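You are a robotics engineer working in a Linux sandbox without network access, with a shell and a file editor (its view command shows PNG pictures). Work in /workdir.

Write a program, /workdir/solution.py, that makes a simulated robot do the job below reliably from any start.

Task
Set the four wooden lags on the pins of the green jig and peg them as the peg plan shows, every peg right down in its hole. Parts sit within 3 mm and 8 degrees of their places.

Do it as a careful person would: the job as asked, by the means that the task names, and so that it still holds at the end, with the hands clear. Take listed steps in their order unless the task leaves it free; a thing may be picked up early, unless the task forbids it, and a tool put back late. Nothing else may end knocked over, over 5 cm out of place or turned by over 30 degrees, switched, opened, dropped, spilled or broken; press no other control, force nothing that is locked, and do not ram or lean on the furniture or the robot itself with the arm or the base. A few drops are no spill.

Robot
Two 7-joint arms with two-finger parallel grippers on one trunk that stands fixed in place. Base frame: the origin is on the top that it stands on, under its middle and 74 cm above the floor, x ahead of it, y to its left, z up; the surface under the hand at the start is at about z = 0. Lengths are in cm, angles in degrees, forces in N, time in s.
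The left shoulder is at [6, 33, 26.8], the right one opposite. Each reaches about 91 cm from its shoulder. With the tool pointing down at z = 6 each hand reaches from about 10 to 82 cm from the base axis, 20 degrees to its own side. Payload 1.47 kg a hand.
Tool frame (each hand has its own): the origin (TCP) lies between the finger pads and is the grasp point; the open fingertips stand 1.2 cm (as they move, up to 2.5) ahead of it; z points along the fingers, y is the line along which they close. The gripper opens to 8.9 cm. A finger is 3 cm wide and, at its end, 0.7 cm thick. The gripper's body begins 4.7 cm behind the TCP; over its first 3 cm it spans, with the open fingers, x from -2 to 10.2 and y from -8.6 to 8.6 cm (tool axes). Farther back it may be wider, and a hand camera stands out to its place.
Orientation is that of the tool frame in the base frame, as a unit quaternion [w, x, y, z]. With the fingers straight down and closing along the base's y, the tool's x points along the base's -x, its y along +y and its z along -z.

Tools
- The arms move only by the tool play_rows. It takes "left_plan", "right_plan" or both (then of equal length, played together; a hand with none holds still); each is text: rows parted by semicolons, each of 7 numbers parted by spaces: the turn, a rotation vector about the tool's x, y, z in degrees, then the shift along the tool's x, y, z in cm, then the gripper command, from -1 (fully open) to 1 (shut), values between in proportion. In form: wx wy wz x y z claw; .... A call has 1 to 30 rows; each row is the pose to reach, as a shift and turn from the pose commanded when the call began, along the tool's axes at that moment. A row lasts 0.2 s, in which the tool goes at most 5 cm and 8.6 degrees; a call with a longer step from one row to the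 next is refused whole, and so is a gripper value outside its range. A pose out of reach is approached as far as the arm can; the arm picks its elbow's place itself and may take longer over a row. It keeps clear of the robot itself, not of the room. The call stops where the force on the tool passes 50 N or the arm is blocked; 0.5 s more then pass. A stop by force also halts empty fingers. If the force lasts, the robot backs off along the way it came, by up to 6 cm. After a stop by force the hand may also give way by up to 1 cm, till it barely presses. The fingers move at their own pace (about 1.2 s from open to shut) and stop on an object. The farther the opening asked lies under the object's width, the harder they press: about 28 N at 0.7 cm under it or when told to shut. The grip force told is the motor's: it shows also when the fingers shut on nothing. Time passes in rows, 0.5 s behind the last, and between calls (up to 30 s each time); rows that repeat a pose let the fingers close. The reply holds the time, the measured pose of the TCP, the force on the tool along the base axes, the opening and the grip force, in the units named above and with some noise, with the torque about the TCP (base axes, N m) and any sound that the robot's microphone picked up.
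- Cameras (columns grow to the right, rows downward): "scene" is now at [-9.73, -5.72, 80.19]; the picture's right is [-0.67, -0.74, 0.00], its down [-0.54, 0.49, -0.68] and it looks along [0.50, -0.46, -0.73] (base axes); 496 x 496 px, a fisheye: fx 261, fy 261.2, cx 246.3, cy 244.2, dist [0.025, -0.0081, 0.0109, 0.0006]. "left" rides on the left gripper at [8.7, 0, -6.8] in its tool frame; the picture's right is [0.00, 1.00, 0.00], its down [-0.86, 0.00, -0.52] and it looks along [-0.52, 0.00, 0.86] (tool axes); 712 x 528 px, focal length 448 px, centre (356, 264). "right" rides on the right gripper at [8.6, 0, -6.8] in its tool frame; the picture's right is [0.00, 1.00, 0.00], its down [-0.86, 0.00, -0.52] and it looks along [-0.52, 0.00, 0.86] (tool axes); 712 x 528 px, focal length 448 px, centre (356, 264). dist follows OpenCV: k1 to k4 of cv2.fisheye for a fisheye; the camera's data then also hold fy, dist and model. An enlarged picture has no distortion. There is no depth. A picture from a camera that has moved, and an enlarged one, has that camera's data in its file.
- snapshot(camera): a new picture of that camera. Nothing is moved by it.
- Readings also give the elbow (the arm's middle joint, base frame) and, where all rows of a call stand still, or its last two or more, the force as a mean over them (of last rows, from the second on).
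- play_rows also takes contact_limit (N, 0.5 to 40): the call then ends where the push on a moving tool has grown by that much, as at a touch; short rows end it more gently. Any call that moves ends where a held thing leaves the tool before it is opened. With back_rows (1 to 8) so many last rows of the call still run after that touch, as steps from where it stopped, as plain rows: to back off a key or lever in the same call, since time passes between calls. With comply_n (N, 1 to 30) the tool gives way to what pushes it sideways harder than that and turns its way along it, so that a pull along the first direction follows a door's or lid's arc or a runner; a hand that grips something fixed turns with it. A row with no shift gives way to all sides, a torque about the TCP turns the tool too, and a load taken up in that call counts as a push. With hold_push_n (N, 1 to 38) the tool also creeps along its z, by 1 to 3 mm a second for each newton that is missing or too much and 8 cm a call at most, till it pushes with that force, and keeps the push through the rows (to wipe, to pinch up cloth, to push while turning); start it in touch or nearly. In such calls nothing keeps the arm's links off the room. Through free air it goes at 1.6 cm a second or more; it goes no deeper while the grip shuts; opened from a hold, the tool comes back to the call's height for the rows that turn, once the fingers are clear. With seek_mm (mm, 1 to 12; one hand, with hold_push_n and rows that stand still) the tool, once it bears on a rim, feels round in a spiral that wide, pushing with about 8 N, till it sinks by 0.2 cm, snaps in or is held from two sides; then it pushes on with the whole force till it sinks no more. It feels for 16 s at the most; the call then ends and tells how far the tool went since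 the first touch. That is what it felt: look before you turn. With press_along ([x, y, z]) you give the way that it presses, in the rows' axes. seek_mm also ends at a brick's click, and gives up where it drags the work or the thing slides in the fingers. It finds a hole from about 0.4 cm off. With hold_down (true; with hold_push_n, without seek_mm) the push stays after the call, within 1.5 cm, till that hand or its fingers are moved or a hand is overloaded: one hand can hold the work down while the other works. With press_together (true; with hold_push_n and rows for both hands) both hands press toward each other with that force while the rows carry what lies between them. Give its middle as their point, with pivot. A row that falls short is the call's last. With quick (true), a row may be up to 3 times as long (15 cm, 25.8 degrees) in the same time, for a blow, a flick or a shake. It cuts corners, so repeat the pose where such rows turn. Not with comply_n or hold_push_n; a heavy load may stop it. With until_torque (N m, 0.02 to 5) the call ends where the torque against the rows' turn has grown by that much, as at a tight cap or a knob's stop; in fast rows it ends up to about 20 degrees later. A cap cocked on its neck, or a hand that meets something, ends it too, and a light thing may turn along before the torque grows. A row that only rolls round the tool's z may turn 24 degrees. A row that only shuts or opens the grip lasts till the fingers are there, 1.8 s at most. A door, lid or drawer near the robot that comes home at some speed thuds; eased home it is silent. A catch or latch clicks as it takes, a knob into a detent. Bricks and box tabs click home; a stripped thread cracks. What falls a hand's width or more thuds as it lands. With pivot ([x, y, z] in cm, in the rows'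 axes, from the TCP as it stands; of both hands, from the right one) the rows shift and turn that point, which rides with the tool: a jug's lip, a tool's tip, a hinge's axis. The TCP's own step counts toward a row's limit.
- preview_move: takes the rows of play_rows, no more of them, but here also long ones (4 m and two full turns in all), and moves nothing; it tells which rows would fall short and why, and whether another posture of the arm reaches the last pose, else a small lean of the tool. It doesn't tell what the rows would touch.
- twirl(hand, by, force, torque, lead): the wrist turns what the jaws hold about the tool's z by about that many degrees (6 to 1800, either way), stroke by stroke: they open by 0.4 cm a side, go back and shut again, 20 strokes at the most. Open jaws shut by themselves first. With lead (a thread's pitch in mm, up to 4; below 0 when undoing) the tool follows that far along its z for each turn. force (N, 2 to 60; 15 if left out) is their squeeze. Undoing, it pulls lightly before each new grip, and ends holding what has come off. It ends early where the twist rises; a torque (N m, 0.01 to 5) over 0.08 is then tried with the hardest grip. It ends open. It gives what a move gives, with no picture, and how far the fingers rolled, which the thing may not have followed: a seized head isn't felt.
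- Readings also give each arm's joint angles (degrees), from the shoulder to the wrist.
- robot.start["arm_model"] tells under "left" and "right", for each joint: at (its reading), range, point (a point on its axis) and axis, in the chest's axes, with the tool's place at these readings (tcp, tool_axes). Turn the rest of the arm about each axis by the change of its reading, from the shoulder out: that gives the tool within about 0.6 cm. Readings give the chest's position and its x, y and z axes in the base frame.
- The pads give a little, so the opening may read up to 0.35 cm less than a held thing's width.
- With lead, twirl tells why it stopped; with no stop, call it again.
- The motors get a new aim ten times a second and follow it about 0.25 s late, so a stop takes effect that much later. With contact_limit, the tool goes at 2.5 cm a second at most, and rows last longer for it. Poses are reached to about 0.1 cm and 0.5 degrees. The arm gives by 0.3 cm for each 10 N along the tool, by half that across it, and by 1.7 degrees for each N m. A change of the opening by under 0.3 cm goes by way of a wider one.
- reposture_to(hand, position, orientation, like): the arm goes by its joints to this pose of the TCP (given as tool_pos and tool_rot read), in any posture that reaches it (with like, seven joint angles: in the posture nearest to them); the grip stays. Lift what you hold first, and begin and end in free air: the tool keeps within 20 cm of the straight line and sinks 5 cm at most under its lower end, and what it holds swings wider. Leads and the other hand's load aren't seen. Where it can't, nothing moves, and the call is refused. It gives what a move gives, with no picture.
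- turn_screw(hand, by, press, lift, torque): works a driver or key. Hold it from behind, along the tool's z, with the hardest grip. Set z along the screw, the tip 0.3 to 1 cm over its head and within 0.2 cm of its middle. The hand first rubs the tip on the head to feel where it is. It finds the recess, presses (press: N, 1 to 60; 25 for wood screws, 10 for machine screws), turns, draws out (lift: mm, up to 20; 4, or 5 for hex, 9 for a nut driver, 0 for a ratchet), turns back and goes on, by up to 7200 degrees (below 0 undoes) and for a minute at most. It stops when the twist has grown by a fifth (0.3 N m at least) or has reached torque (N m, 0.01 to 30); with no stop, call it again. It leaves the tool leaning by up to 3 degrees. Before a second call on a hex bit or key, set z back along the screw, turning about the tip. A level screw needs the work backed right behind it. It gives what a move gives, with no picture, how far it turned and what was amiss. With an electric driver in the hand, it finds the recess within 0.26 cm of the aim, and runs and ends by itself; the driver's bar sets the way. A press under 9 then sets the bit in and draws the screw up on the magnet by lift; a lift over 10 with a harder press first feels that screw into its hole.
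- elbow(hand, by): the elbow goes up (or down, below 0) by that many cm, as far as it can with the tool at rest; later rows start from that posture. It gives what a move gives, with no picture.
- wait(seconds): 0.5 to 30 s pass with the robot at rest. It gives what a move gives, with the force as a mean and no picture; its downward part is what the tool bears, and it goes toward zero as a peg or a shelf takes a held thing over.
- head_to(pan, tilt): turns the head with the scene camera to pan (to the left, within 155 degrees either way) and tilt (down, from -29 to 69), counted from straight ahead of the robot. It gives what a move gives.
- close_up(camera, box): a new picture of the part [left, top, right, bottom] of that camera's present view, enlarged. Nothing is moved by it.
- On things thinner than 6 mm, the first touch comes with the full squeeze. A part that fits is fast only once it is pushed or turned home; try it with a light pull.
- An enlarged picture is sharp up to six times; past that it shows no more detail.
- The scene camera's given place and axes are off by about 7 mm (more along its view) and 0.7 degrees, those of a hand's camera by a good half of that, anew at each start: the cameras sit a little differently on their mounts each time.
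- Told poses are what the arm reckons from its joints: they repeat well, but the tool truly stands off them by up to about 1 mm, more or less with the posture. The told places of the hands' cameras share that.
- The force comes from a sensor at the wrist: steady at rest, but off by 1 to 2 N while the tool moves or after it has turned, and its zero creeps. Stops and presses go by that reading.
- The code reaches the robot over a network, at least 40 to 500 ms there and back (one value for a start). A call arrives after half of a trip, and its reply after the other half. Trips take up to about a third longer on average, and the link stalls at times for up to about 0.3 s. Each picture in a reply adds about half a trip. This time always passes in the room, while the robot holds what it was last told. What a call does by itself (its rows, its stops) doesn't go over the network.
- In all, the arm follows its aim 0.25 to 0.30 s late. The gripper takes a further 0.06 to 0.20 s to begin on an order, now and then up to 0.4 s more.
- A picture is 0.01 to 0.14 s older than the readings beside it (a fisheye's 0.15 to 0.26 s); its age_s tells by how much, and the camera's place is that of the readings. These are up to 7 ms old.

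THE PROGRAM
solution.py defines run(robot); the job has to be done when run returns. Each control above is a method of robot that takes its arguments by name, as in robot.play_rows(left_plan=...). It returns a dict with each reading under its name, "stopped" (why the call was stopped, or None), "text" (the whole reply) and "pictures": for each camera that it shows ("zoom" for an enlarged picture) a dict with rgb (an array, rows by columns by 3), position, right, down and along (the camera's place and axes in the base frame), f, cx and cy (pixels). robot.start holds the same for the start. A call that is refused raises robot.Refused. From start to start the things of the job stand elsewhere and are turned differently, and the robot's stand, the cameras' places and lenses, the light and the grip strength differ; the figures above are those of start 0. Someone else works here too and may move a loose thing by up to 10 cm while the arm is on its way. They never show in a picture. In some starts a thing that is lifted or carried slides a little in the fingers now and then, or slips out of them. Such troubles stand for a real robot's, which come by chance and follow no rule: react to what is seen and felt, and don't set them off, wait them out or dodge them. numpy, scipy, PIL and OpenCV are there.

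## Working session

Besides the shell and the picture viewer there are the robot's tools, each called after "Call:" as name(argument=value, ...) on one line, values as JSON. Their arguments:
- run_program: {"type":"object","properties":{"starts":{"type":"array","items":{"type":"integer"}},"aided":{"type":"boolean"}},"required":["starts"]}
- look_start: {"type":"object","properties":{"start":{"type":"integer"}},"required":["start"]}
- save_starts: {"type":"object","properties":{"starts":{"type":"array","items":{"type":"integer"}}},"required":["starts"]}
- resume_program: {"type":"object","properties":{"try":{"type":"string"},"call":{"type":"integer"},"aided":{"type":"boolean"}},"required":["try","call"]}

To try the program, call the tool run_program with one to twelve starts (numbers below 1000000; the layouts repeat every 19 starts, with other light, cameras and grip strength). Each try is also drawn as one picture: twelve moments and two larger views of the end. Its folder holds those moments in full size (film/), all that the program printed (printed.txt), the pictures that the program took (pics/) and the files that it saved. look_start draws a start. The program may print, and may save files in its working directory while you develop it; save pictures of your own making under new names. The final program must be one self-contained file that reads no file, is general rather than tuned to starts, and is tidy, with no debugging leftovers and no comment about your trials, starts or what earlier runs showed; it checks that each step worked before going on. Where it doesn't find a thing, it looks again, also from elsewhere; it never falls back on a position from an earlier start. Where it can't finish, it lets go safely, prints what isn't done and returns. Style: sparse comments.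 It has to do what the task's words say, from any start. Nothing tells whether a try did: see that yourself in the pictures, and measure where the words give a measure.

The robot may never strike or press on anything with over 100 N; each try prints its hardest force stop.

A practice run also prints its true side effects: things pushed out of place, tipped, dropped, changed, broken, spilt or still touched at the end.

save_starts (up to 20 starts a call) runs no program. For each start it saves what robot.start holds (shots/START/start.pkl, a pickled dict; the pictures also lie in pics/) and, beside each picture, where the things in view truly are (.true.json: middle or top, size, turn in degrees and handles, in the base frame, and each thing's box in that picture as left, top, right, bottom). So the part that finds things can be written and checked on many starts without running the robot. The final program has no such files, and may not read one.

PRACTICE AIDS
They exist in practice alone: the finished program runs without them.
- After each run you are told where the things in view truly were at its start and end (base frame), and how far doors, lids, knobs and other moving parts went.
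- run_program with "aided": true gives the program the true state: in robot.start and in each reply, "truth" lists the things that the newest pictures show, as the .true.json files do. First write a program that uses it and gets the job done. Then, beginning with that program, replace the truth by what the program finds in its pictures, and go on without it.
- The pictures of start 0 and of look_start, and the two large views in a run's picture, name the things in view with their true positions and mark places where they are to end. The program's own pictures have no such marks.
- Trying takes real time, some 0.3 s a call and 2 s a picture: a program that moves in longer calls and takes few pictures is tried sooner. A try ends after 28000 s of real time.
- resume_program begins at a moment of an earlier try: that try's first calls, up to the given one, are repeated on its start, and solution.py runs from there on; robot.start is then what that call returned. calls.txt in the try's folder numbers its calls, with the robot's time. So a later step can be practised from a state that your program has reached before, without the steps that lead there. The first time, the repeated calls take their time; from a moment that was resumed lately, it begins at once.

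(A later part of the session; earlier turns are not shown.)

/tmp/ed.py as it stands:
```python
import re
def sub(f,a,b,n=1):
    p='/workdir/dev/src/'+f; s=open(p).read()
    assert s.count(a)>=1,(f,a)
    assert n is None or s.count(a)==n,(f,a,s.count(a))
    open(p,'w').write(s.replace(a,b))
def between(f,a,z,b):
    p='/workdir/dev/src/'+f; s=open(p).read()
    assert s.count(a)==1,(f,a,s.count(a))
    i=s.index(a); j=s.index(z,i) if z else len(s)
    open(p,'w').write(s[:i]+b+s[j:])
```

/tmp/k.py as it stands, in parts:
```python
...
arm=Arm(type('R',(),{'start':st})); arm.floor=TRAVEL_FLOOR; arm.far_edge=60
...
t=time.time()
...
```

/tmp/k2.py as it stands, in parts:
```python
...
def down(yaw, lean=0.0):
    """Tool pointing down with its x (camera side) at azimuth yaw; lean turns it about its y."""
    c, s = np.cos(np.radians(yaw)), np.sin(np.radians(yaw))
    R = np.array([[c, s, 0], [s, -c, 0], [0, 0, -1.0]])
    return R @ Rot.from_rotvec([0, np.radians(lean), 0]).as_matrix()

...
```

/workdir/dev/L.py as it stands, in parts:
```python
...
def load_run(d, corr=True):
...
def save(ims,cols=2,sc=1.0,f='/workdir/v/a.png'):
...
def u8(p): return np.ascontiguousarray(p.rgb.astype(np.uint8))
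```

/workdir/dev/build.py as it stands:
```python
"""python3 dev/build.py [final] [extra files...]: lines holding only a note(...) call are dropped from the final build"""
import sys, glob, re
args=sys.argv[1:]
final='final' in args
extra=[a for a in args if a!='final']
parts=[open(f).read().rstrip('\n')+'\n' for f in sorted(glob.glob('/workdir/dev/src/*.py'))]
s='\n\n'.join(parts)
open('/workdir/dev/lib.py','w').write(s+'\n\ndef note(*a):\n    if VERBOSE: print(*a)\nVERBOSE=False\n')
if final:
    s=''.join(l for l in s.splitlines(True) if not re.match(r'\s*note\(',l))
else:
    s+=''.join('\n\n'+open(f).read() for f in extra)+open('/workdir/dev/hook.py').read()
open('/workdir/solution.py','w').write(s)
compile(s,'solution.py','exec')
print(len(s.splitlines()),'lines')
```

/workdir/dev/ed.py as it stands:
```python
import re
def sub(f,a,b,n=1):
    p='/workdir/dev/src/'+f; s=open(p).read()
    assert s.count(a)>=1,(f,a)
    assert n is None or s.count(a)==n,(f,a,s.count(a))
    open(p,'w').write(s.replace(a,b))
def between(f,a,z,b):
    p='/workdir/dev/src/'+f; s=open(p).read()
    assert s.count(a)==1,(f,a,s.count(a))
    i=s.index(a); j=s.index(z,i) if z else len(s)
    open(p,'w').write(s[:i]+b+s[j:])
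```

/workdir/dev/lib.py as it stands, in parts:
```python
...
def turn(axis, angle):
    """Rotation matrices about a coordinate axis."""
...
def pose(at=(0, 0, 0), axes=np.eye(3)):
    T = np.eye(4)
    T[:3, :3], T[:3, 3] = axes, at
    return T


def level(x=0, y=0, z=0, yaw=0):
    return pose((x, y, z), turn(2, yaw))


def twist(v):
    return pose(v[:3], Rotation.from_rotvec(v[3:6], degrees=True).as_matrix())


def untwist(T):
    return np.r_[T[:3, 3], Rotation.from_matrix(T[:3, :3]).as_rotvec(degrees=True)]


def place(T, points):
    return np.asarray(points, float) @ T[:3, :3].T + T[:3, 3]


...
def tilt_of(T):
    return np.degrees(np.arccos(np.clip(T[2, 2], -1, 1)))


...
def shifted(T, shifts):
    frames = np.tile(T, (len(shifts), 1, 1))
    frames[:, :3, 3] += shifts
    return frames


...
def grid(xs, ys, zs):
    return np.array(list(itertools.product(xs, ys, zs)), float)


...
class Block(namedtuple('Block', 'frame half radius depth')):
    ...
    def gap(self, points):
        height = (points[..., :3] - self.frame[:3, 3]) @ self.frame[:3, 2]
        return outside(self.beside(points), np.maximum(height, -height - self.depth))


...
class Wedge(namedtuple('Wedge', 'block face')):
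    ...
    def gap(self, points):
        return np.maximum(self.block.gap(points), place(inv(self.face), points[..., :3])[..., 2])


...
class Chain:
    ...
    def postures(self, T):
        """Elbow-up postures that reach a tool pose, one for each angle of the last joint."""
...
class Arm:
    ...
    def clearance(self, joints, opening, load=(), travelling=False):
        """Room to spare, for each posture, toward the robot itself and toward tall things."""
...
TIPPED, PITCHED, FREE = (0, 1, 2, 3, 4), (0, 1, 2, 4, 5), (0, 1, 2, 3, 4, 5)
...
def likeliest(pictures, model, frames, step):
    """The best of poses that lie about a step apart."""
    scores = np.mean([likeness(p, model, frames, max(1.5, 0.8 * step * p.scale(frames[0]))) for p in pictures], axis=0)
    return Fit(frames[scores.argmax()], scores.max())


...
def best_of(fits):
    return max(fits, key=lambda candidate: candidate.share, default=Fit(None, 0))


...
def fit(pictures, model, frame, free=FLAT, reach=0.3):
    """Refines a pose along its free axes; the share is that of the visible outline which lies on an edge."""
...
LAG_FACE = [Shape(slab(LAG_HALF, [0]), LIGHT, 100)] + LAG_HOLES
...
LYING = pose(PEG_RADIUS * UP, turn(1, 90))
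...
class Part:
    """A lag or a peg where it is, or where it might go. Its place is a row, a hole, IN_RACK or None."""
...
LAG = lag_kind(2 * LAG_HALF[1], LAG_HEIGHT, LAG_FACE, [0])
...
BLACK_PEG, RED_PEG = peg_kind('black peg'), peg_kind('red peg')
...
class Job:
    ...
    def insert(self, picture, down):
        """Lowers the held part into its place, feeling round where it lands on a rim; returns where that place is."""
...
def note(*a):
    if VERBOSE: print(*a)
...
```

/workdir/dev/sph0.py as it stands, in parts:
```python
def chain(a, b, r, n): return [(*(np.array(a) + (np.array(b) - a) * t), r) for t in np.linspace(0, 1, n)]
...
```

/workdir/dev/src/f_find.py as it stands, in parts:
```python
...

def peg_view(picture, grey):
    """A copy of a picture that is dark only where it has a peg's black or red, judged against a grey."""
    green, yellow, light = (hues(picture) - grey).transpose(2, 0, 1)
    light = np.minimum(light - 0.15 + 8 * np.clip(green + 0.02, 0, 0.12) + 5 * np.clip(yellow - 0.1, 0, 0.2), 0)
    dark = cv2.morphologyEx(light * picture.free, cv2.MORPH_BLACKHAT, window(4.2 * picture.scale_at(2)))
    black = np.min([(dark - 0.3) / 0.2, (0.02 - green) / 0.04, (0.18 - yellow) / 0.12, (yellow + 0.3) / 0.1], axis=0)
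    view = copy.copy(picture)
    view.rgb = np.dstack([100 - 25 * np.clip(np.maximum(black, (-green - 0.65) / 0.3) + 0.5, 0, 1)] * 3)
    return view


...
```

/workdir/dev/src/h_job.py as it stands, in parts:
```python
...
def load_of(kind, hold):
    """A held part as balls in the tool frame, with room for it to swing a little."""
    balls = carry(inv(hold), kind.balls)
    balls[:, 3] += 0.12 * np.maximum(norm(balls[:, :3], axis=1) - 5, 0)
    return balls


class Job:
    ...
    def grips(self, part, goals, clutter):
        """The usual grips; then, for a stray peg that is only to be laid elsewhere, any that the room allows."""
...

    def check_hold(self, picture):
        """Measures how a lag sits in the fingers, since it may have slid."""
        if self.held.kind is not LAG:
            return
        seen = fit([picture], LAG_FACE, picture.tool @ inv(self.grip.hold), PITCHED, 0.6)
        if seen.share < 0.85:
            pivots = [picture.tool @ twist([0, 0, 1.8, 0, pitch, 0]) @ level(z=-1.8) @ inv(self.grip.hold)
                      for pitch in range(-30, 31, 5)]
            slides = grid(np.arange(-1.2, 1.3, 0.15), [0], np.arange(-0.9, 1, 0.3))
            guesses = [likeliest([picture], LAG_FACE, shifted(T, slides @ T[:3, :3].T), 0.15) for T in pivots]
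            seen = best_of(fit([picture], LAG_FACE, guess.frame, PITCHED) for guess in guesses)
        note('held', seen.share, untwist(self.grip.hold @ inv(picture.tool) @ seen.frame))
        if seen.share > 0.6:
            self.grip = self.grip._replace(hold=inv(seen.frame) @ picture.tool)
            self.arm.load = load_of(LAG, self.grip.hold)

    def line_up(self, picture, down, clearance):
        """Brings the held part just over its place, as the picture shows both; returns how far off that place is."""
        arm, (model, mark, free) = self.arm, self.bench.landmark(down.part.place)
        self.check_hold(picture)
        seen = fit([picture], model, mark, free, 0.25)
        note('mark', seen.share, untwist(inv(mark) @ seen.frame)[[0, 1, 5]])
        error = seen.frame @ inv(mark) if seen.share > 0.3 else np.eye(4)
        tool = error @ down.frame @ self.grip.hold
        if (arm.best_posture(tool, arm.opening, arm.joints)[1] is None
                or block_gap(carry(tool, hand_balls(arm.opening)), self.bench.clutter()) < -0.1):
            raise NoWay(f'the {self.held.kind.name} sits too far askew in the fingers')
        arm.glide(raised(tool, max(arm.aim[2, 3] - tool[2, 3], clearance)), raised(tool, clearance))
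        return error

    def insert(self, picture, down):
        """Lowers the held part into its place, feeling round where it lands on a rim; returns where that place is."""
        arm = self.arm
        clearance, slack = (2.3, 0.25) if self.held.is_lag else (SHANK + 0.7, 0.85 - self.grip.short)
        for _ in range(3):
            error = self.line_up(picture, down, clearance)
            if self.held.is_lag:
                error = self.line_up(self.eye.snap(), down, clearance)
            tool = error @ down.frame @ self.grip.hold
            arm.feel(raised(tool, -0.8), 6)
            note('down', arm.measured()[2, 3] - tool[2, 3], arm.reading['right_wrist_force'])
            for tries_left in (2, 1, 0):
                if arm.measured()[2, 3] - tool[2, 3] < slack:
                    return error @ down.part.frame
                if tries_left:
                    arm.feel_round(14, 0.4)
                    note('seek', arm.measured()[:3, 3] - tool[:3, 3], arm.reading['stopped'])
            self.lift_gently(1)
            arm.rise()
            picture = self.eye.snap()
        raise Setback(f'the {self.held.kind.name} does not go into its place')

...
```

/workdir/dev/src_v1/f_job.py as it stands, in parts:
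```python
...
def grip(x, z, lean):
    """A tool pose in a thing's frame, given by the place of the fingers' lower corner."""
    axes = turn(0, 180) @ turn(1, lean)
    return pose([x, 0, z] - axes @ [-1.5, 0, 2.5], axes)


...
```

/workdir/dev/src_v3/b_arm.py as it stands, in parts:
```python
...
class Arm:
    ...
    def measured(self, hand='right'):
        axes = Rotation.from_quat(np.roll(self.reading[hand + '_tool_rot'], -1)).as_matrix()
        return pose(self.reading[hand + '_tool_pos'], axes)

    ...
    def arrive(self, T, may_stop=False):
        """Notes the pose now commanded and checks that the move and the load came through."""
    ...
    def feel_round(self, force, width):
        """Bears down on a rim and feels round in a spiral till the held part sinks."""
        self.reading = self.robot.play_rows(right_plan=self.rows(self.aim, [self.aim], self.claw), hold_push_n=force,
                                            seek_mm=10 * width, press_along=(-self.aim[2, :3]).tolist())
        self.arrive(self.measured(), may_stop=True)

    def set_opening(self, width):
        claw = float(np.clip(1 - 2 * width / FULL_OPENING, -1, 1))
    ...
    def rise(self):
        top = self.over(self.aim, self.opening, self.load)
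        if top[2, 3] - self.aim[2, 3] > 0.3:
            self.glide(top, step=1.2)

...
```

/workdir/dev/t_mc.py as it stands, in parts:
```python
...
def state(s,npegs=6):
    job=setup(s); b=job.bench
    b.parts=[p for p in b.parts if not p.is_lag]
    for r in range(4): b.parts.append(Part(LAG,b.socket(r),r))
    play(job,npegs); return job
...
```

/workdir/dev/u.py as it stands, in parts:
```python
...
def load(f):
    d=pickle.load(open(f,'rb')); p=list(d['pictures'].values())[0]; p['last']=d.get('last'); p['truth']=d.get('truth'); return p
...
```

```bash
cd /workdir; sq() { sed -E 's/ +/ /g; s/\[ /[/g' | cut -c1-190; }; echo 16; grep -B14 -A1 "lag does not seem" runs/020_start16/notes.txt | sq; grep -A14 "lag does not seem" runs/020_start16/notes.txt | grep -E "seat|STOCK|MOVE" | sq; python3 - <<'E'
import pickle
for e in pickle.load(open('/workdir/runs/020_start16/log.pkl','rb'))['log']:
    o=e.get('out',{})
    if o.get('stopped') and 'contact' not in o['stopped'] and 'touch' not in o['stopped']: print(e['n'],e['name'],{k:str(v)[-40:] for k,v in e['kw'].items()},o['stopped'][:100],o['right_tool_pos'],o['right_wrist_force'])
E
echo 1; grep -B4 "met something" runs/020_start1/notes.txt | sq
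```

```text
16
[184s c106 p34] held 0.97 [0.1 0.04 -0.22 0.01 23.53 -0.19]
[184s c106 p34] mark 0.58 [0.05 -0.02 0.02]
[186s c108 p35] held 0.95 [-0.75 -0. 0.13 -0.15 12.17 -0.17]
[186s c108 p35] mark 0.60 [0.06 -0.06 -0.04]
[190s c110 p35] down 1.64 [0.1, 0.1, -0.2]
[196s c111 p35] seek [-0.01 0.12 1.18] stopped in row 1 (right hand): the force on the tool passed its limit at 50 N (the readings are from after the stop); the commanded pose is now the mea
[201s c112 p35] seek [-0.19 0.06 0.97] stopped in row 1 (right hand): the force on the tool passed its limit at 50 N (the readings are from after the stop); the commanded pose is now the mea
[204s c115 p36] held 0.84 [0.6 0. -0.24 -0.03 3.31 0.02]
[204s c115 p36] mark 0.54 [0.02 -0.07 0.02]
[206s c117 p37] held 0.86 [0.01 0. -0.09 0.03 -1.48 -0.06]
[206s c117 p37] mark 0.48 [0.09 -0.07 -0.05]
[210s c119 p37] down 0.99 [-0.8, -0.1, -0.3]
[230s c120 p37] seek [-0.12 0.05 -0.51] None
[233s c123 p38] seat 3 0.81 0.69 -0.16
[233s c123 p38] SETBACK the lag does not seem to be in its place
[239s c129 p40] seat 0 0.94 0.05 0.16
[239s c129 p40] seat 0 0.94 0.05 0.16
[239s c129 p40] seat 1 0.97 0.07 0.19
[239s c129 p40] seat 2 0.98 0.06 0.19
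[239s c129 p40] seat 3 0.78 0.47 -0.35
54 play_rows {'right_plan': '00 0.000 0.000 -1.792 -0.000 2.530 1.000', 'contact_limit': '6'} stopped in row 11 (right hand): the force on the tool changed by as much as was asked; the commanded [16.65, -43.58, 4.7] [0.3, 0.6, 0.1]
73 play_rows {'right_plan': '00 -0.000 0.000 -1.320 0.000 2.805 1.000', 'contact_limit': '6'} stopped in row 11 (right hand): the force on the tool changed by as much as was asked; the commanded [20.89, -43.12, 4.68] [0.6, 0.6, 1.6]
92 play_rows {'right_plan': '00 0.000 -0.000 -1.325 0.000 2.802 1.000', 'contact_limit': '6'} stopped in row 12 (right hand): the force on the tool changed by as much as was asked; the commanded [25.08, -43.17, 4.72] [-0.8, 0.6, 0.1]
110 play_rows {'right_plan': '0 -0.000 -0.000 -2.704 0.002 1.517 1.000', 'contact_limit': '6'} stopped in row 4 (right hand): the force on the tool changed by as much as was asked; the commanded  [29.21, -42.72, 6.12] [0.1, 0.1, -0.2]
111 play_rows {'right_plan': '00 -0.000 -0.000 0.000 0.000 0.000 1.000', 'hold_push_n': '14', 'seek_mm': '4.0', 'press_along': '0007798173580698545, 0.4892959697980004]'} stopped in row 1 (right hand): the force on the tool passed its limit at 50 N (the readings are from [29.27, -42.43, 5.66] [0.3, -0.7, 1.7]
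112 play_rows {'right_plan': '00 -0.000 -0.000 0.000 0.000 0.000 1.000', 'hold_push_n': '14', 'seek_mm': '4.0', 'press_along': '0015432129653907833, 0.4969145748558368]'} stopped in row 1 (right hand): the force on the tool passed its limit at 50 N (the readings are from [29.09, -42.49, 5.45] [0.5, 0.1, -0.1]
119 play_rows {'right_plan': '00 0.000 -0.000 -2.751 0.002 1.430 1.000', 'contact_limit': '6'} stopped in row 8 (right hand): the force on the tool changed by as much as was asked; the commanded  [29.34, -41.84, 5.76] [-0.8, -0.1, -0.3]
154 play_rows {'right_plan': '000 0.000 0.000 -1.321 0.000 2.804 1.000', 'contact_limit': '6'} stopped in row 11 (right hand): the force on the tool changed by as much as was asked; the commanded [29.28, -43.15, 4.8] [0.1, 0.0, -0.1]
235 play_rows {'right_plan': '0 -0.000 -0.000 -1.874 0.000 2.081 1.000', 'contact_limit': '6'} stopped in row 11 (right hand): the force on the tool changed by as much as was asked; the commanded [17.61, -36.28, 6.12] [-0.1, 0.3, 0.7]
250 play_rows {'right_plan': '0 -0.000 0.000 -1.606 -0.000 2.294 1.000', 'contact_limit': '6'} stopped in row 11 (right hand): the force on the tool changed by as much as was asked; the commanded [16.64, -39.04, 6.18] [0.2, 0.1, 0.6]
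264 play_rows {'right_plan': '00 0.000 -0.000 -1.606 0.000 2.294 1.000', 'contact_limit': '6'} stopped in row 11 (right hand): the force on the tool changed by as much as was asked; the commanded [20.86, -39.06, 6.18] [0.0, 0.1, 0.8]
278 play_rows {'right_plan': '0 -0.000 -0.000 -1.606 0.000 2.294 1.000', 'contact_limit': '6'} stopped in row 10 (right hand): the force on the tool changed by as much as was asked; the commanded [16.41, -45.96, 6.24] [0.1, 0.0, 0.3]
292 play_rows {'right_plan': '0 0.000 -0.000 -1.606 -0.000 2.294 1.000', 'contact_limit': '6'} stopped in row 11 (right hand): the force on the tool changed by as much as was asked; the commanded [20.82, -41.34, 6.21] [0.0, -0.3, 0.8]
306 play_rows {'right_plan': '00 0.000 -0.000 -1.606 0.000 2.294 1.000', 'contact_limit': '6'} stopped in row 10 (right hand): the force on the tool changed by as much as was asked; the commanded [16.16, -50.43, 6.3] [-0.4, -0.2, 0.9]
320 play_rows {'right_plan': '000 0.000 0.000 -1.606 0.000 2.294 1.000', 'contact_limit': '6'} stopped in row 11 (right hand): the force on the tool changed by as much as was asked; the commanded [20.41, -48.12, 6.19] [-0.7, -0.1, 0.7]
334 play_rows {'right_plan': '0 0.000 -0.000 -1.606 -0.000 2.294 1.000', 'contact_limit': '6'} stopped in row 11 (right hand): the force on the tool changed by as much as was asked; the commanded [16.17, -50.45, 6.21] [-0.2, 0.2, 0.5]
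348 play_rows {'right_plan': '000 0.000 0.000 -1.606 0.000 2.294 1.000', 'contact_limit': '6'} stopped in row 10 (right hand): the force on the tool changed by as much as was asked; the commanded [20.44, -48.18, 6.27] [-0.4, -0.2, 0.9]
362 play_rows {'right_plan': '00 0.000 -0.000 -1.606 0.000 2.294 1.000', 'contact_limit': '6'} stopped in row 10 (right hand): the force on the tool changed by as much as was asked; the commanded [16.17, -50.44, 6.23] [-0.1, -0.1, 0.5]
376 play_rows {'right_plan': '00 -0.000 0.000 -1.606 0.000 2.294 1.000', 'contact_limit': '6'} stopped in row 11 (right hand): the force on the tool changed by as much as was asked; the commanded [24.85, -41.32, 6.23] [-0.3, 0.0, 0.5]
390 play_rows {'right_plan': '000 0.000 0.000 -1.606 0.000 2.294 1.000', 'contact_limit': '6'} stopped in row 11 (right hand): the force on the tool changed by as much as was asked; the commanded [20.42, -48.12, 6.23] [0.0, 0.0, 0.7]
404 play_rows {'right_plan': '000 0.000 0.000 -1.606 0.000 2.294 1.000', 'contact_limit': '6'} stopped in row 10 (right hand): the force on the tool changed by as much as was asked; the commanded [25.06, -43.71, 6.22] [-0.1, -0.4, 0.9]
418 play_rows {'right_plan': '00 -0.000 0.000 -1.606 0.000 2.294 1.000', 'contact_limit': '6'} stopped in row 11 (right hand): the force on the tool changed by as much as was asked; the commanded [25.05, -46.07, 6.29] [0.0, -0.2, -0.1]
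432 play_rows {'right_plan': '00 0.000 -0.000 -1.606 0.000 2.294 1.000', 'contact_limit': '6'} stopped in row 10 (right hand): the force on the tool changed by as much as was asked; the commanded [29.4, -36.83, 6.25] [-0.2, 0.0, 0.7]
446 play_rows {'right_plan': '000 0.000 0.000 -1.443 0.000 2.642 1.000', 'contact_limit': '5'} stopped in row 10 (right hand): the force on the tool changed by as much as was asked; the commanded [30.42, -17.77, 3.2] [0.2, -0.2, 0.9]
480 play_rows {'right_plan': '0 -0.000 -0.000 -1.606 0.000 2.294 1.000', 'contact_limit': '6'} stopped in row 11 (right hand): the force on the tool changed by as much as was asked; the commanded [29.54, -42.39, 6.28] [0.2, 0.1, 0.9]
496 play_rows {'right_plan': '00 -0.000 0.000 -2.425 0.000 1.400 1.000', 'contact_limit': '6'} stopped in row 10 (right hand): the force on the tool changed by as much as was asked; the commanded [30.17, -45.63, 5.71] [-0.3, -0.1, 1.2]
1
[191s c122 p38] peg 0.20 0.10 0.99288654 0.10 [28.41 -46.97 1.07] 57.86
[191s c122 p38] STOCK 0 b[28.4 -47. 1. ]t58 rack 12 undone 13
[191s c122 p38] MOVE black peg [28.41 -46.97 1.03] -> (0, 0) [16.76 -26.11 3.35] cost 9.38 grip 6 [-2.12 0. 0.28] [-13. -24. -5. 169. 21. 76. -160.]
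[203s c125 p39] sight 0.79 [0.06 -0.09 0. ]
[208s c127 p39] SETBACK the fingers met something on their way down
--
[232s c143 p46] peg 0.19 0.10 0.99024945 0.10 [28.4 -47.01 1.08] 58.07
[232s c143 p46] STOCK 0 b[28.4 -47. 1. ]t58 rack 12 undone 13
[232s c143 p46] MOVE black peg [28.4 -47.01 1.02] -> (0, 0) [16.76 -26.1 3.35] cost 14.48 grip 6 [-2.12 0. 0.28] [-13. -24. -5. 169. 22. 76. -160.]
[244s c146 p47] sight 0.89 [0.03 -0.03 0. ]
[249s c148 p47] SETBACK the fingers met something on their way down
```

```bash
cd /workdir; sq() { sed -E 's/ +/ /g; s/\[ /[/g' | cut -c1-190; }; grep -B19 "lag does not seem" runs/020_start16/notes.txt | head -5| sq;  grep -A40 "lag does not seem" runs/020_start16/notes.txt | grep -E "STOCK|MOVE|confirm|held|down" | sq | head -7; cat > /tmp/a.py <<'E'
import sys; sys.path.insert(0,'/workdir/dev')
from L import *
R=load_run('020_start16')
save([u8(R.P[k]) for k in (34,35,36,38)],2,0.8)
for e in R.log[102:123]:
    o=e['out']
    print(e['n'],e['name'],e['last']['right_tool_pos'],e['last']['right_opening'],e['last']['right_finger_force'],e['last']['right_torque'],[(t['centre'],t.get('tilt')) for t in o.get('truth') or [] if 'lag' in t['name'] and t['centre'][0]>27] if 'shot' in e else '')
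E
python3 /tmp/a.py
```

```text
[164s c95 p31] seat 2 0.99 0.08 0.04
[164s c95 p31] MOVE lag [9.96 -16.99 0.7 ] -> 3 [29.26 -43. 2.3 ] cost 3.38 grip 0.00 [-0.1 0. 1.7] [-0. -34. -7. 172. -42. 47. 114.]
[173s c99 p32] sight 0.99 [-0.1 -0.03 0. ]
[178s c102 p33] sight 0.95 [0. 0.03 0. ]
[180s c103 p33] gripped 2.60 28.00 [1.2, -0.3, 1.5]
[248s c135 p43] confirm True 0.98 [29.15 -40.58 2.86] [0.02 -0. 1. ]
[252s c139 p45] STOCK 0 l[29.2 -40.6 2.2]t1 rack 13 undone 14
[252s c139 p45] MOVE lag [29.15 -40.57 2.16] -> 3 [29.26 -43. 2.3 ] cost 3.43 grip 0.00 [-0.1 0. 1.7] [-39. -17. 0. 158. 23. 58. -144.]
[272s c150 p48] held 0.99 [0.03 0.04 -0.16 -0. 0.18 0.09]
[273s c152 p49] held 0.99 [0. 0. 0. -0. 0.04 -0.01]
[278s c154 p49] down -0.06 [0.1, 0.0, -0.1]
[280s c157 p50] MOVE black peg [24.88 -60.51 2.15] -> (0, 0) [16.63 -36.11 3.35] cost 3.10 grip 0 [-0.71 0. 1.21] [-15. -33. -22. 168. -1. 77. -160.]
103 play_rows [9.86, -16.96, 3.14] 2.6 28.0 [0.13, 0.05, -0.09] 
104 play_rows [9.91, -16.86, 9.99] 2.63 28.1 [0.16, -0.09, 0.24] 
105 reposture_to [29.34, -42.6, 10.13] 2.6 27.6 [0.49, 0.12, -0.08] 
106 snapshot [29.34, -42.6, 10.13] 2.6 27.6 [0.49, 0.12, -0.08] [([29.4, -42.4, 7.7], 24)]
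107 play_rows [29.6, -41.56, 7.01] 2.6 27.8 [0.25, 0.1, -0.16] 
108 snapshot [29.6, -41.56, 7.01] 2.6 27.8 [0.25, 0.1, -0.16] [([29.6, -41.5, 4.8], 12)]
109 play_rows [29.29, -42.6, 6.63] 2.6 27.8 [0.64, 0.02, 0.02] 
110 play_rows [29.21, -42.72, 6.12] 2.6 28.5 [0.02, 0.01, -0.03] 
111 play_rows [29.27, -42.43, 5.66] 2.6 27.2 [0.15, 0.0, -0.03] 
112 play_rows [29.09, -42.49, 5.45] 2.6 27.7 [0.0, 0.01, -0.06] 
113 play_rows [29.09, -42.48, 6.43] 2.6 28.2 [0.06, 0.0, -0.02] 
114 play_rows [29.06, -42.47, 10.07] 2.6 28.0 [0.03, 0.01, -0.02] 
115 snapshot [29.06, -42.47, 10.07] 2.6 28.0 [0.03, 0.01, -0.02] [([29.1, -41.1, 7.9], 6)]
116 play_rows [29.28, -41.84, 6.9] 2.6 28.0 [0.06, 0.04, -0.02] 
117 snapshot [29.28, -41.84, 6.9] 2.6 28.0 [0.06, 0.04, -0.02] [([29.2, -40.7, 4.7], 1)]
118 play_rows [29.34, -41.88, 7.12] 2.6 28.3 [0.05, 0.04, -0.07] 
119 play_rows [29.34, -41.84, 5.76] 2.6 28.0 [0.03, -0.03, 0.1] 
120 play_rows [29.18, -41.85, 4.26] 2.6 28.2 [-0.19, 0.05, -0.03] 
121 play_rows [29.29, -41.82, 4.27] 3.25 0.1 [0.03, -0.05, 0.06] 
122 play_rows [29.19, -42.07, 9.08] 3.28 0.0 [-0.04, -0.02, 0.04] 
123 snapshot [29.19, -42.07, 9.08] 3.28 0.0 [-0.04, -0.02, 0.04] [([29.2, -40.5, 2.2], 1)]
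```

View /workdir/v/a.png

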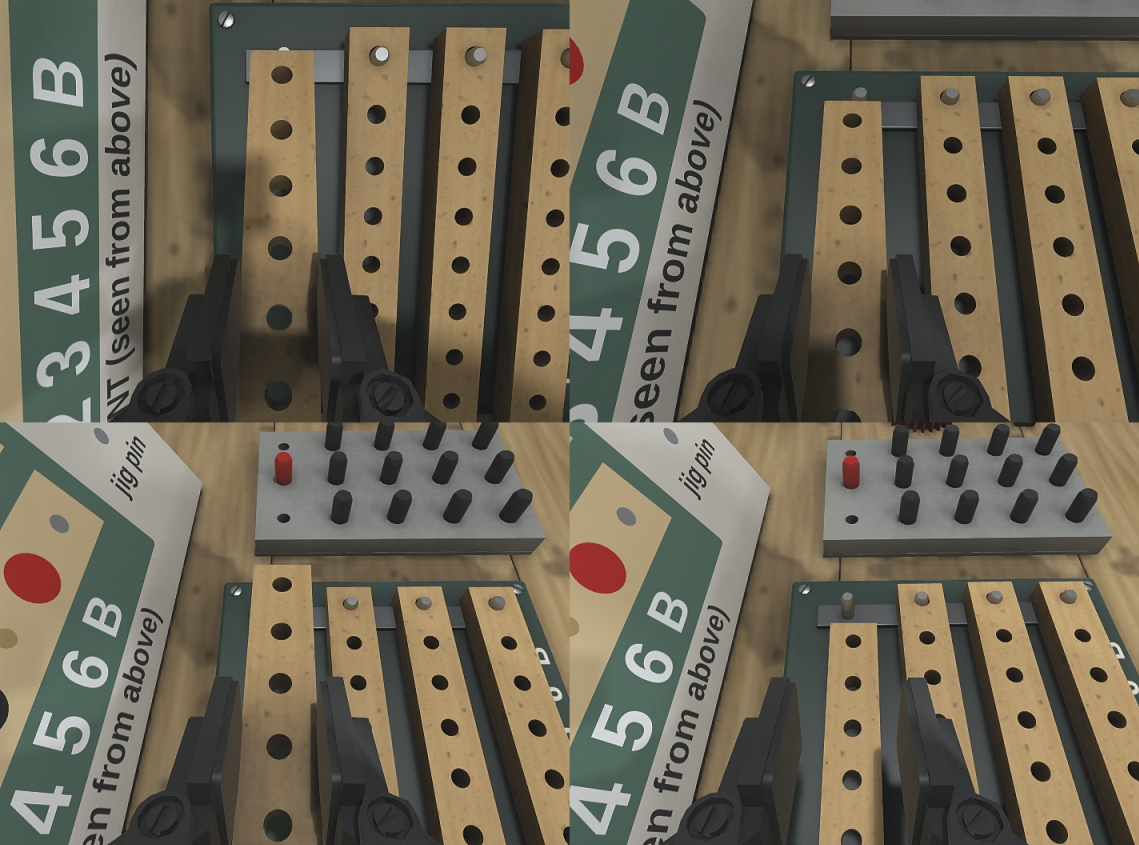

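```bash
cd /workdir; python3 - <<'E'
import sys; sys.path.insert(0,'/workdir/dev')
from ed import *
between('h_job.py',"    def check_hold(","    def line_up(",'''    def check_hold(self, picture):
        """Measures how a lag sits in the fingers, since it may have slid, and lifts it clear if it has swung."""
        if self.held.kind is LAG and (frame := held_lag(picture, self.grip.hold)) is not None:
            note('held', untwist(self.grip.hold @ inv(picture.tool) @ frame))
            self.grip = self.grip._replace(hold=inv(frame) @ picture.tool)
            self.arm.load = load_of(LAG, self.grip.hold)
            if tilt_of(frame) > 3:
                self.arm.rise()

''')
sub('f_find.py',"def peg_view(",'''def held_lag(picture, hold):
    """The pose of the lag between the fingers, near where a hold puts it; or None."""
    lag = fit([picture], LAG_FACE, picture.tool @ inv(hold), PITCHED, 0.6)
    if lag.share < 0.93:
        pivots = [picture.tool @ twist([0, 0, 1.8, 0, pitch, 0]) @ level(z=-1.8) @ inv(hold)
                  for pitch in range(-35, 36, 5)]
        slides = grid(np.arange(-2.7, 2.8, 0.15), [0], np.arange(-0.9, 1, 0.3))
        guesses = [likeliest([picture], LAG_FACE, shifted(T, slides @ T[:3, :3].T), 0.15) for T in pivots]
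        lag = best_of([lag] + [fit([picture], LAG_FACE, guess.frame, PITCHED) for guess in guesses])
    note('heldshare', lag.share)
    return lag.frame if lag.share > 0.6 else None


def peg_view(''')
sub('b_arm.py','''        """Bears down on a rim and feels round in a spiral till the held part sinks."""''','''        """Bears down on a rim and feels round in a spiral till the held part sinks; tells whether it was free to."""''')
sub('b_arm.py','''        self.arrive(self.measured(), may_stop=True)
''','''        self.arrive(self.measured(), may_stop=True)
        return not self.reading['stopped']
''')
sub('h_job.py','''            for tries_left in (2, 1, 0):
                if arm.measured()[2, 3] - tool[2, 3] < slack:
                    return error @ down.part.frame
                if tries_left:
                    arm.feel_round(14, 0.4)
                    note('seek', arm.measured()[:3, 3] - tool[:3, 3], arm.reading['stopped'])
''','''            for tries_left in (2, 1, 0):
                if arm.measured()[2, 3] - tool[2, 3] < slack:
                    return error @ down.part.frame
                if not (tries_left and arm.feel_round(14, 0.4)):
                    break
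                note('seek', arm.measured()[:3, 3] - tool[:3, 3])
''')
E
python3 dev/build.py; cat runs/0{15,16,17,18,19,20}_*/notes.txt | grep "] held" | awk '{print $5}' | sort | uniq -c | head -14 | tr '\n' ';'; echo; cat runs/0*/notes.txt | grep "] seek" | sed -E 's/ +/ /g' | cut -c1-90 | tail -20; cat > /tmp/a.py <<'E'
import sys; sys.path.insert(0,'/workdir/dev')
from L import *
lib.VERBOSE=True
R=load_run('020_start16'); hold=LAG.grips[0].hold
for k in (34,35,36,37):
    p=R.P[k]; f=held_lag(p,hold); hold=inv(f)@p.tool; print(place(f,[0,0,-0.7]),tilt_of(f))
E
python3 /tmp/a.py; sed -i 's/<250/<220/' dev/t_mc.py; timeout 560 python3 dev/t_mc.py 2 4
```

```text
1912 lines
      1 0.35;      1 0.41;      1 0.50;      1 0.52;      1 0.55;      1 0.57;      2 0.59;      1 0.61;      1 0.63;      2 0.64;      1 0.67;      1 0.71;      2 0.72;      1 0.74;
[158s c74 p18] seek [-0.04 -0.2 -0.09] stopped in row 1 (right hand): it sank and bears ag
[79s c29 p9] seek [ 0.04 0.25 -0.47] None
[161s c60 p15] seek [-0.05 0.12 -0.43] None
[155s c81 p24] seek [-0.1 -0.05 -0.09] stopped in row 1 (right hand): it sank and bears ag
[135s c69 p20] seek [ 0.02 0.24 -0.24] None
[178s c88 p28] seek [-0.05 0.15 0.59] stopped in row 1 (right hand): it sank and bears aga
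[183s c89 p28] seek [0.04 0.01 0.48] stopped in row 1 (right hand): it sank and bears agai
[227s c112 p33] seek [-0.11 0.11 -0.13] stopped in row 1 (right hand): it sank and bears a
[991s c605 p200] seek [-0.19 -0.15 -0.07] stopped in row 1 (right hand): it sank and bears
[482s c304 p79] seek [-0.08 -0.13 -0.03] stopped in row 1 (right hand): it sank and bears 
[249s c123 p41] seek [ 0.02 -0.11 -0.09] stopped in row 1 (right hand): it sank and bears 
[159s c91 p28] seek [-0.12 0.05 -0.12] stopped in row 1 (right hand): it sank and bears ag
[1435s c754 p256] seek [-0.34 0. -0.04] stopped in row 1 (right hand): it sank and bears a
[1043s c557 p172] seek [-0.16 0.31 -0.07] stopped in row 1 (right hand): it sank and bears
[111s c69 p23] seek [-0.11 0.08 -0.05] stopped in row 1 (right hand): it sank and bears ag
[139s c87 p28] seek [-0.09 0.21 -0.05] stopped in row 1 (right hand): it sank and bears ag
[196s c111 p35] seek [-0.01 0.12 1.18] stopped in row 1 (right hand): the force on the too
[201s c112 p35] seek [-0.19 0.06 0.97] stopped in row 1 (right hand): the force on the too
[230s c120 p37] seek [-0.12 0.05 -0.51] None
heldshare 0.9726027397260274
[ 29.382 -42.478   7.567] 24.402092732041485
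heldshare 0.9461538461538461
[ 29.655 -41.604   4.773] 12.237920755331489
heldshare 0.9572649572649573
[ 29.133 -41.169   7.977] 6.451104676460763
heldshare 0.9572649572649573
[ 29.321 -40.728   4.691] 1.3635512725137733
0.06818181818181818
0.10909090909090909
```

```bash
cd /workdir; python3 - <<'E'
import sys; sys.path.insert(0,'/workdir/dev')
from ed import *
sub('b_arm.py',"        return not self.reading['stopped']\n","        return 'limit' not in (self.reading['stopped'] or '')\n")
sub('b_arm.py',"till the held part sinks; tells whether it was free to.","till the held part sinks; False if it jams.")
E
grep "] held" runs/0{17,18,19,20}_*/notes.txt | sort -k5 | head -8 | sed -E 's/ +/ /g' | cut -c1-130
```

```text
runs/018_start108/notes.txt:[551s c355 p95] held 0.81 [-0.01 -0.05 0.02 0.01 0.45 0.04]
runs/017_start2/notes.txt:[198s c112 p37] held 0.83 [-0. 0. 0. 0.11 0.06 -0.03]
runs/017_start2/notes.txt:[195s c110 p36] held 0.83 [-0.13 0.04 -0.01 -0.14 -0.08 0.05]
runs/020_start16/notes.txt:[204s c115 p36] held 0.84 [ 0.6 0. -0.24 -0.03 3.31 0.02]
runs/020_start16/notes.txt:[206s c117 p37] held 0.86 [ 0.01 0. -0.09 0.03 -1.48 -0.06]
runs/017_start2/notes.txt:[340s c183 p55] held 0.86 [-0.02 0.05 -0.07 0. -0.28 0.2 ]
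runs/017_start1/notes.txt:[617s c368 p109] held 0.86 [-0.04 -0.03 -0.05 -0. -0.13 -0.18]
runs/019_start18/notes.txt:[145s c85 p28] held 0.88 [ 0.01 -0. 0.01 -0. -0.01 0.02]
```

View /workdir/v/a.png

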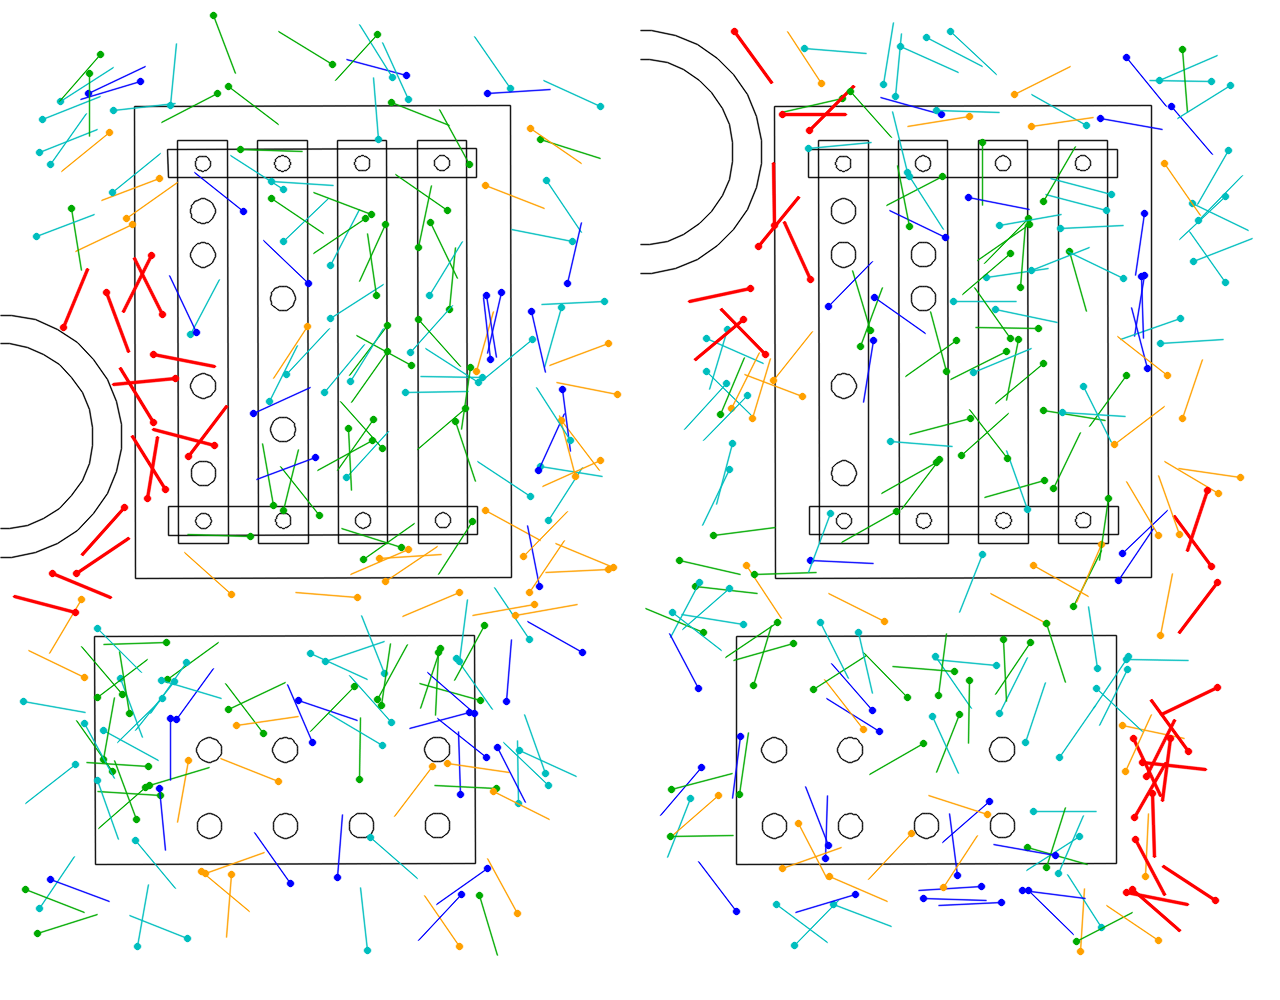

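```bash
cd /workdir; python3 dev/build.py; cat > /tmp/a.py <<'E'
import sys; sys.path.insert(0,'/workdir/dev')
from t_mc import *
job=state(4); b=job.bench; a=job.arm
W=a.tall_things[0]; print(W.face, b.jig[:2,3])
for y in (-55,-60,-65,-70):
    xs=np.arange(28,45,0.1); print(y,[xs[np.argmax(W.gap(grid(xs,[y],[z]))<0)].round(1) for z in (0,5,10,20)])
f=level(33,-63.5,0,80)@level(1.3)@LYING; p=Part(BLACK_PEG,f)
for lean in (-45,-30,-15,0,15,30,45):
    s=''
    for swing in range(0,360,15):
        T=pose(p.middle,turn(2,swing)@turn(0,180)@turn(1,lean))@level(z=-2); q=a.chain.postures(T)
        s+='%5.0f'%a.clearance(q,4).max() if len(q) else '    x'
    print(lean,s)
R=load_run('012_start4'); save([u8(R.P[k]) for k in (1,8,9,4)],2,0.6)
E
python3 /tmp/a.py
```

```text
1912 lines
[[  0.496   0.193  -0.846  44.328]
 [ -0.099   0.981   0.165 -47.71 ]
 [  0.862   0.002   0.506  12.92 ]
 [  0.      0.      0.      1.   ]] [ 23.019 -42.99 ]
-55 [np.float64(35.5), np.float64(38.2), np.float64(41.2), np.float64(28.0)]
-60 [np.float64(34.5), np.float64(37.2), np.float64(40.2), np.float64(28.0)]
-65 [np.float64(33.5), np.float64(36.3), np.float64(39.3), np.float64(28.0)]
-70 [np.float64(32.5), np.float64(35.3), np.float64(38.3), np.float64(44.3)]
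-45   -11  -12  -10   -8   -6   -4   -3    x    x    x    x    x    2    1    0   -1   -2   -3   -5  -10  -11   -8   -7   -9
-30   -10  -10   -8   -6   -4   -4   -3   -2    x    x    x    2    2    1   -0   -1   -2   -3   -5   -7   -6   -4   -6   -9
-15    -8   -7   -6   -4   -3   -3   -3   -2   -1   -1    0    1    1   -0   -1   -2   -2   -3   -3   -3   -3   -4   -6   -8
0    -5   -4   -3   -2   -3   -3   -3   -3   -2   -1   -1   -0   -0   -1   -2   -2   -3   -3   -3   -3   -3   -4   -5   -5
15    -2   -1   -1   -2   -2   -3   -3   -3   -3   -3   -3   -3   -3   -3   -3   -3   -3   -3   -3   -2   -1   -1   -2   -2
30     1    1   -0   -1   -2   -3   -5   -7   -6   -4   -6   -6   -6   -6   -5   -4   -4   -4   -3   -2    x    x    x    1
45     2    1    0   -1   -2   -3   -5  -10  -11   -8   -7   -9   -9   -9   -7   -6   -5   -4   -3    x    x    x    x    x
```

View /workdir/v/a.png

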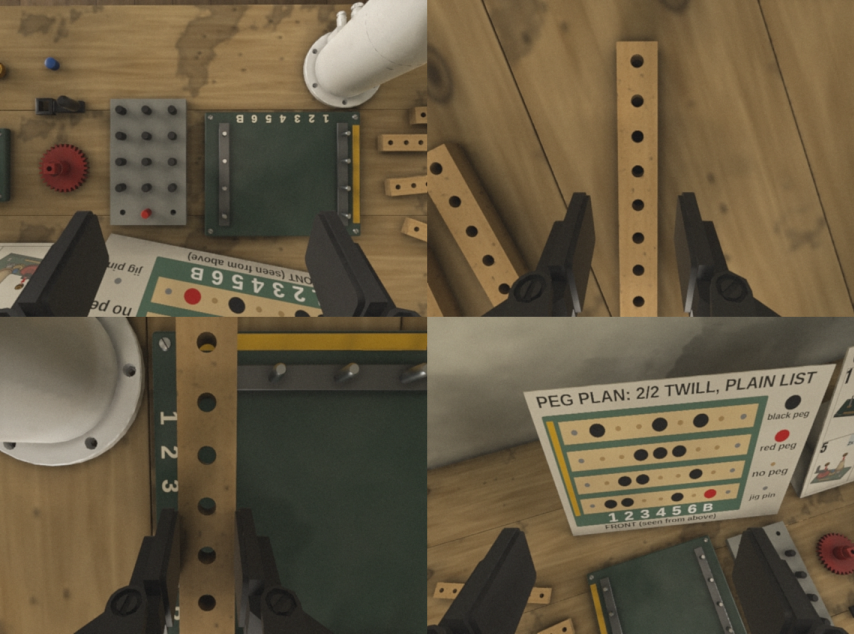

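```bash
cd /workdir && ls && ls dev dev/src runs | head -150 && wc -l dev/src/*.py
```

```text
dev
mont.py
pics
runs
shots
solution.py
start0
v
dev:
L.py
ba.py
base0.py
build.py
drawarm.py
drawarm2.py
ed.py
ev.sh
ev2.sh
ex.py
ex_016_start0.pkl
ex_016_start1.pkl
ex_016_start2.pkl
ex_016_start5.pkl
hook.py
inj.sh
jigfit.py
kin0.py
lib.py
p_channel.py
p_drop.py
p_inject.py
p_seek.py
p_survey.py
probe_common.py
replay.py
show.py
slips.py
sol_016.py
sol_018.py
sph0.py
src
src_v1
src_v2
src_v3
sum.py
t_a.py
t_b.py
t_c.py
t_ch.py
t_d.py
t_e.py
t_find.py
t_lags.py
t_mc.py
t_mk.py
t_peg2.py
t_pegs.py
t_plan.py
t_sock.py
track.py
u.py

dev/src:
a_geo.py
b_arm.py
c_eye.py
d_fit.py
e_parts.py
f_find.py
g_bench.py
h_job.py

runs:
002_start2
003_start0
004_start0
005_start0
005_start10
006_start0
007_start0
008_start0
008_start1
008_start2
009_start0
009_start1
010_start0
010_start1
010_start2
010_start3
010_start4
010_start5
011_start4
011_start5
012_start10
012_start11
012_start2
012_start3
012_start4
012_start5
012_start6
012_start7
012_start8
012_start9
013_start12
013_start13
013_start14
013_start16
014_start12
014_start13
014_start15
014_start17
014_start18
015_start11
015_start2
015_start3
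015_start9
016_start0
016_start1
016_start2
016_start5
017_start1
017_start2
017_start4
017_start7
018_start100
018_start101
018_start102
018_start103
018_start104
018_start105
018_start106
018_start107
018_start108
018_start109
019_start15
019_start16
019_start17
019_start18
020_start0
020_start1
020_start16
020_start3
  204 dev/src/a_geo.py
  302 dev/src/b_arm.py
  104 dev/src/c_eye.py
  100 dev/src/d_fit.py
  130 dev/src/e_parts.py
  382 dev/src/f_find.py
  260 dev/src/g_bench.py
  351 dev/src/h_job.py
 1833 total
```

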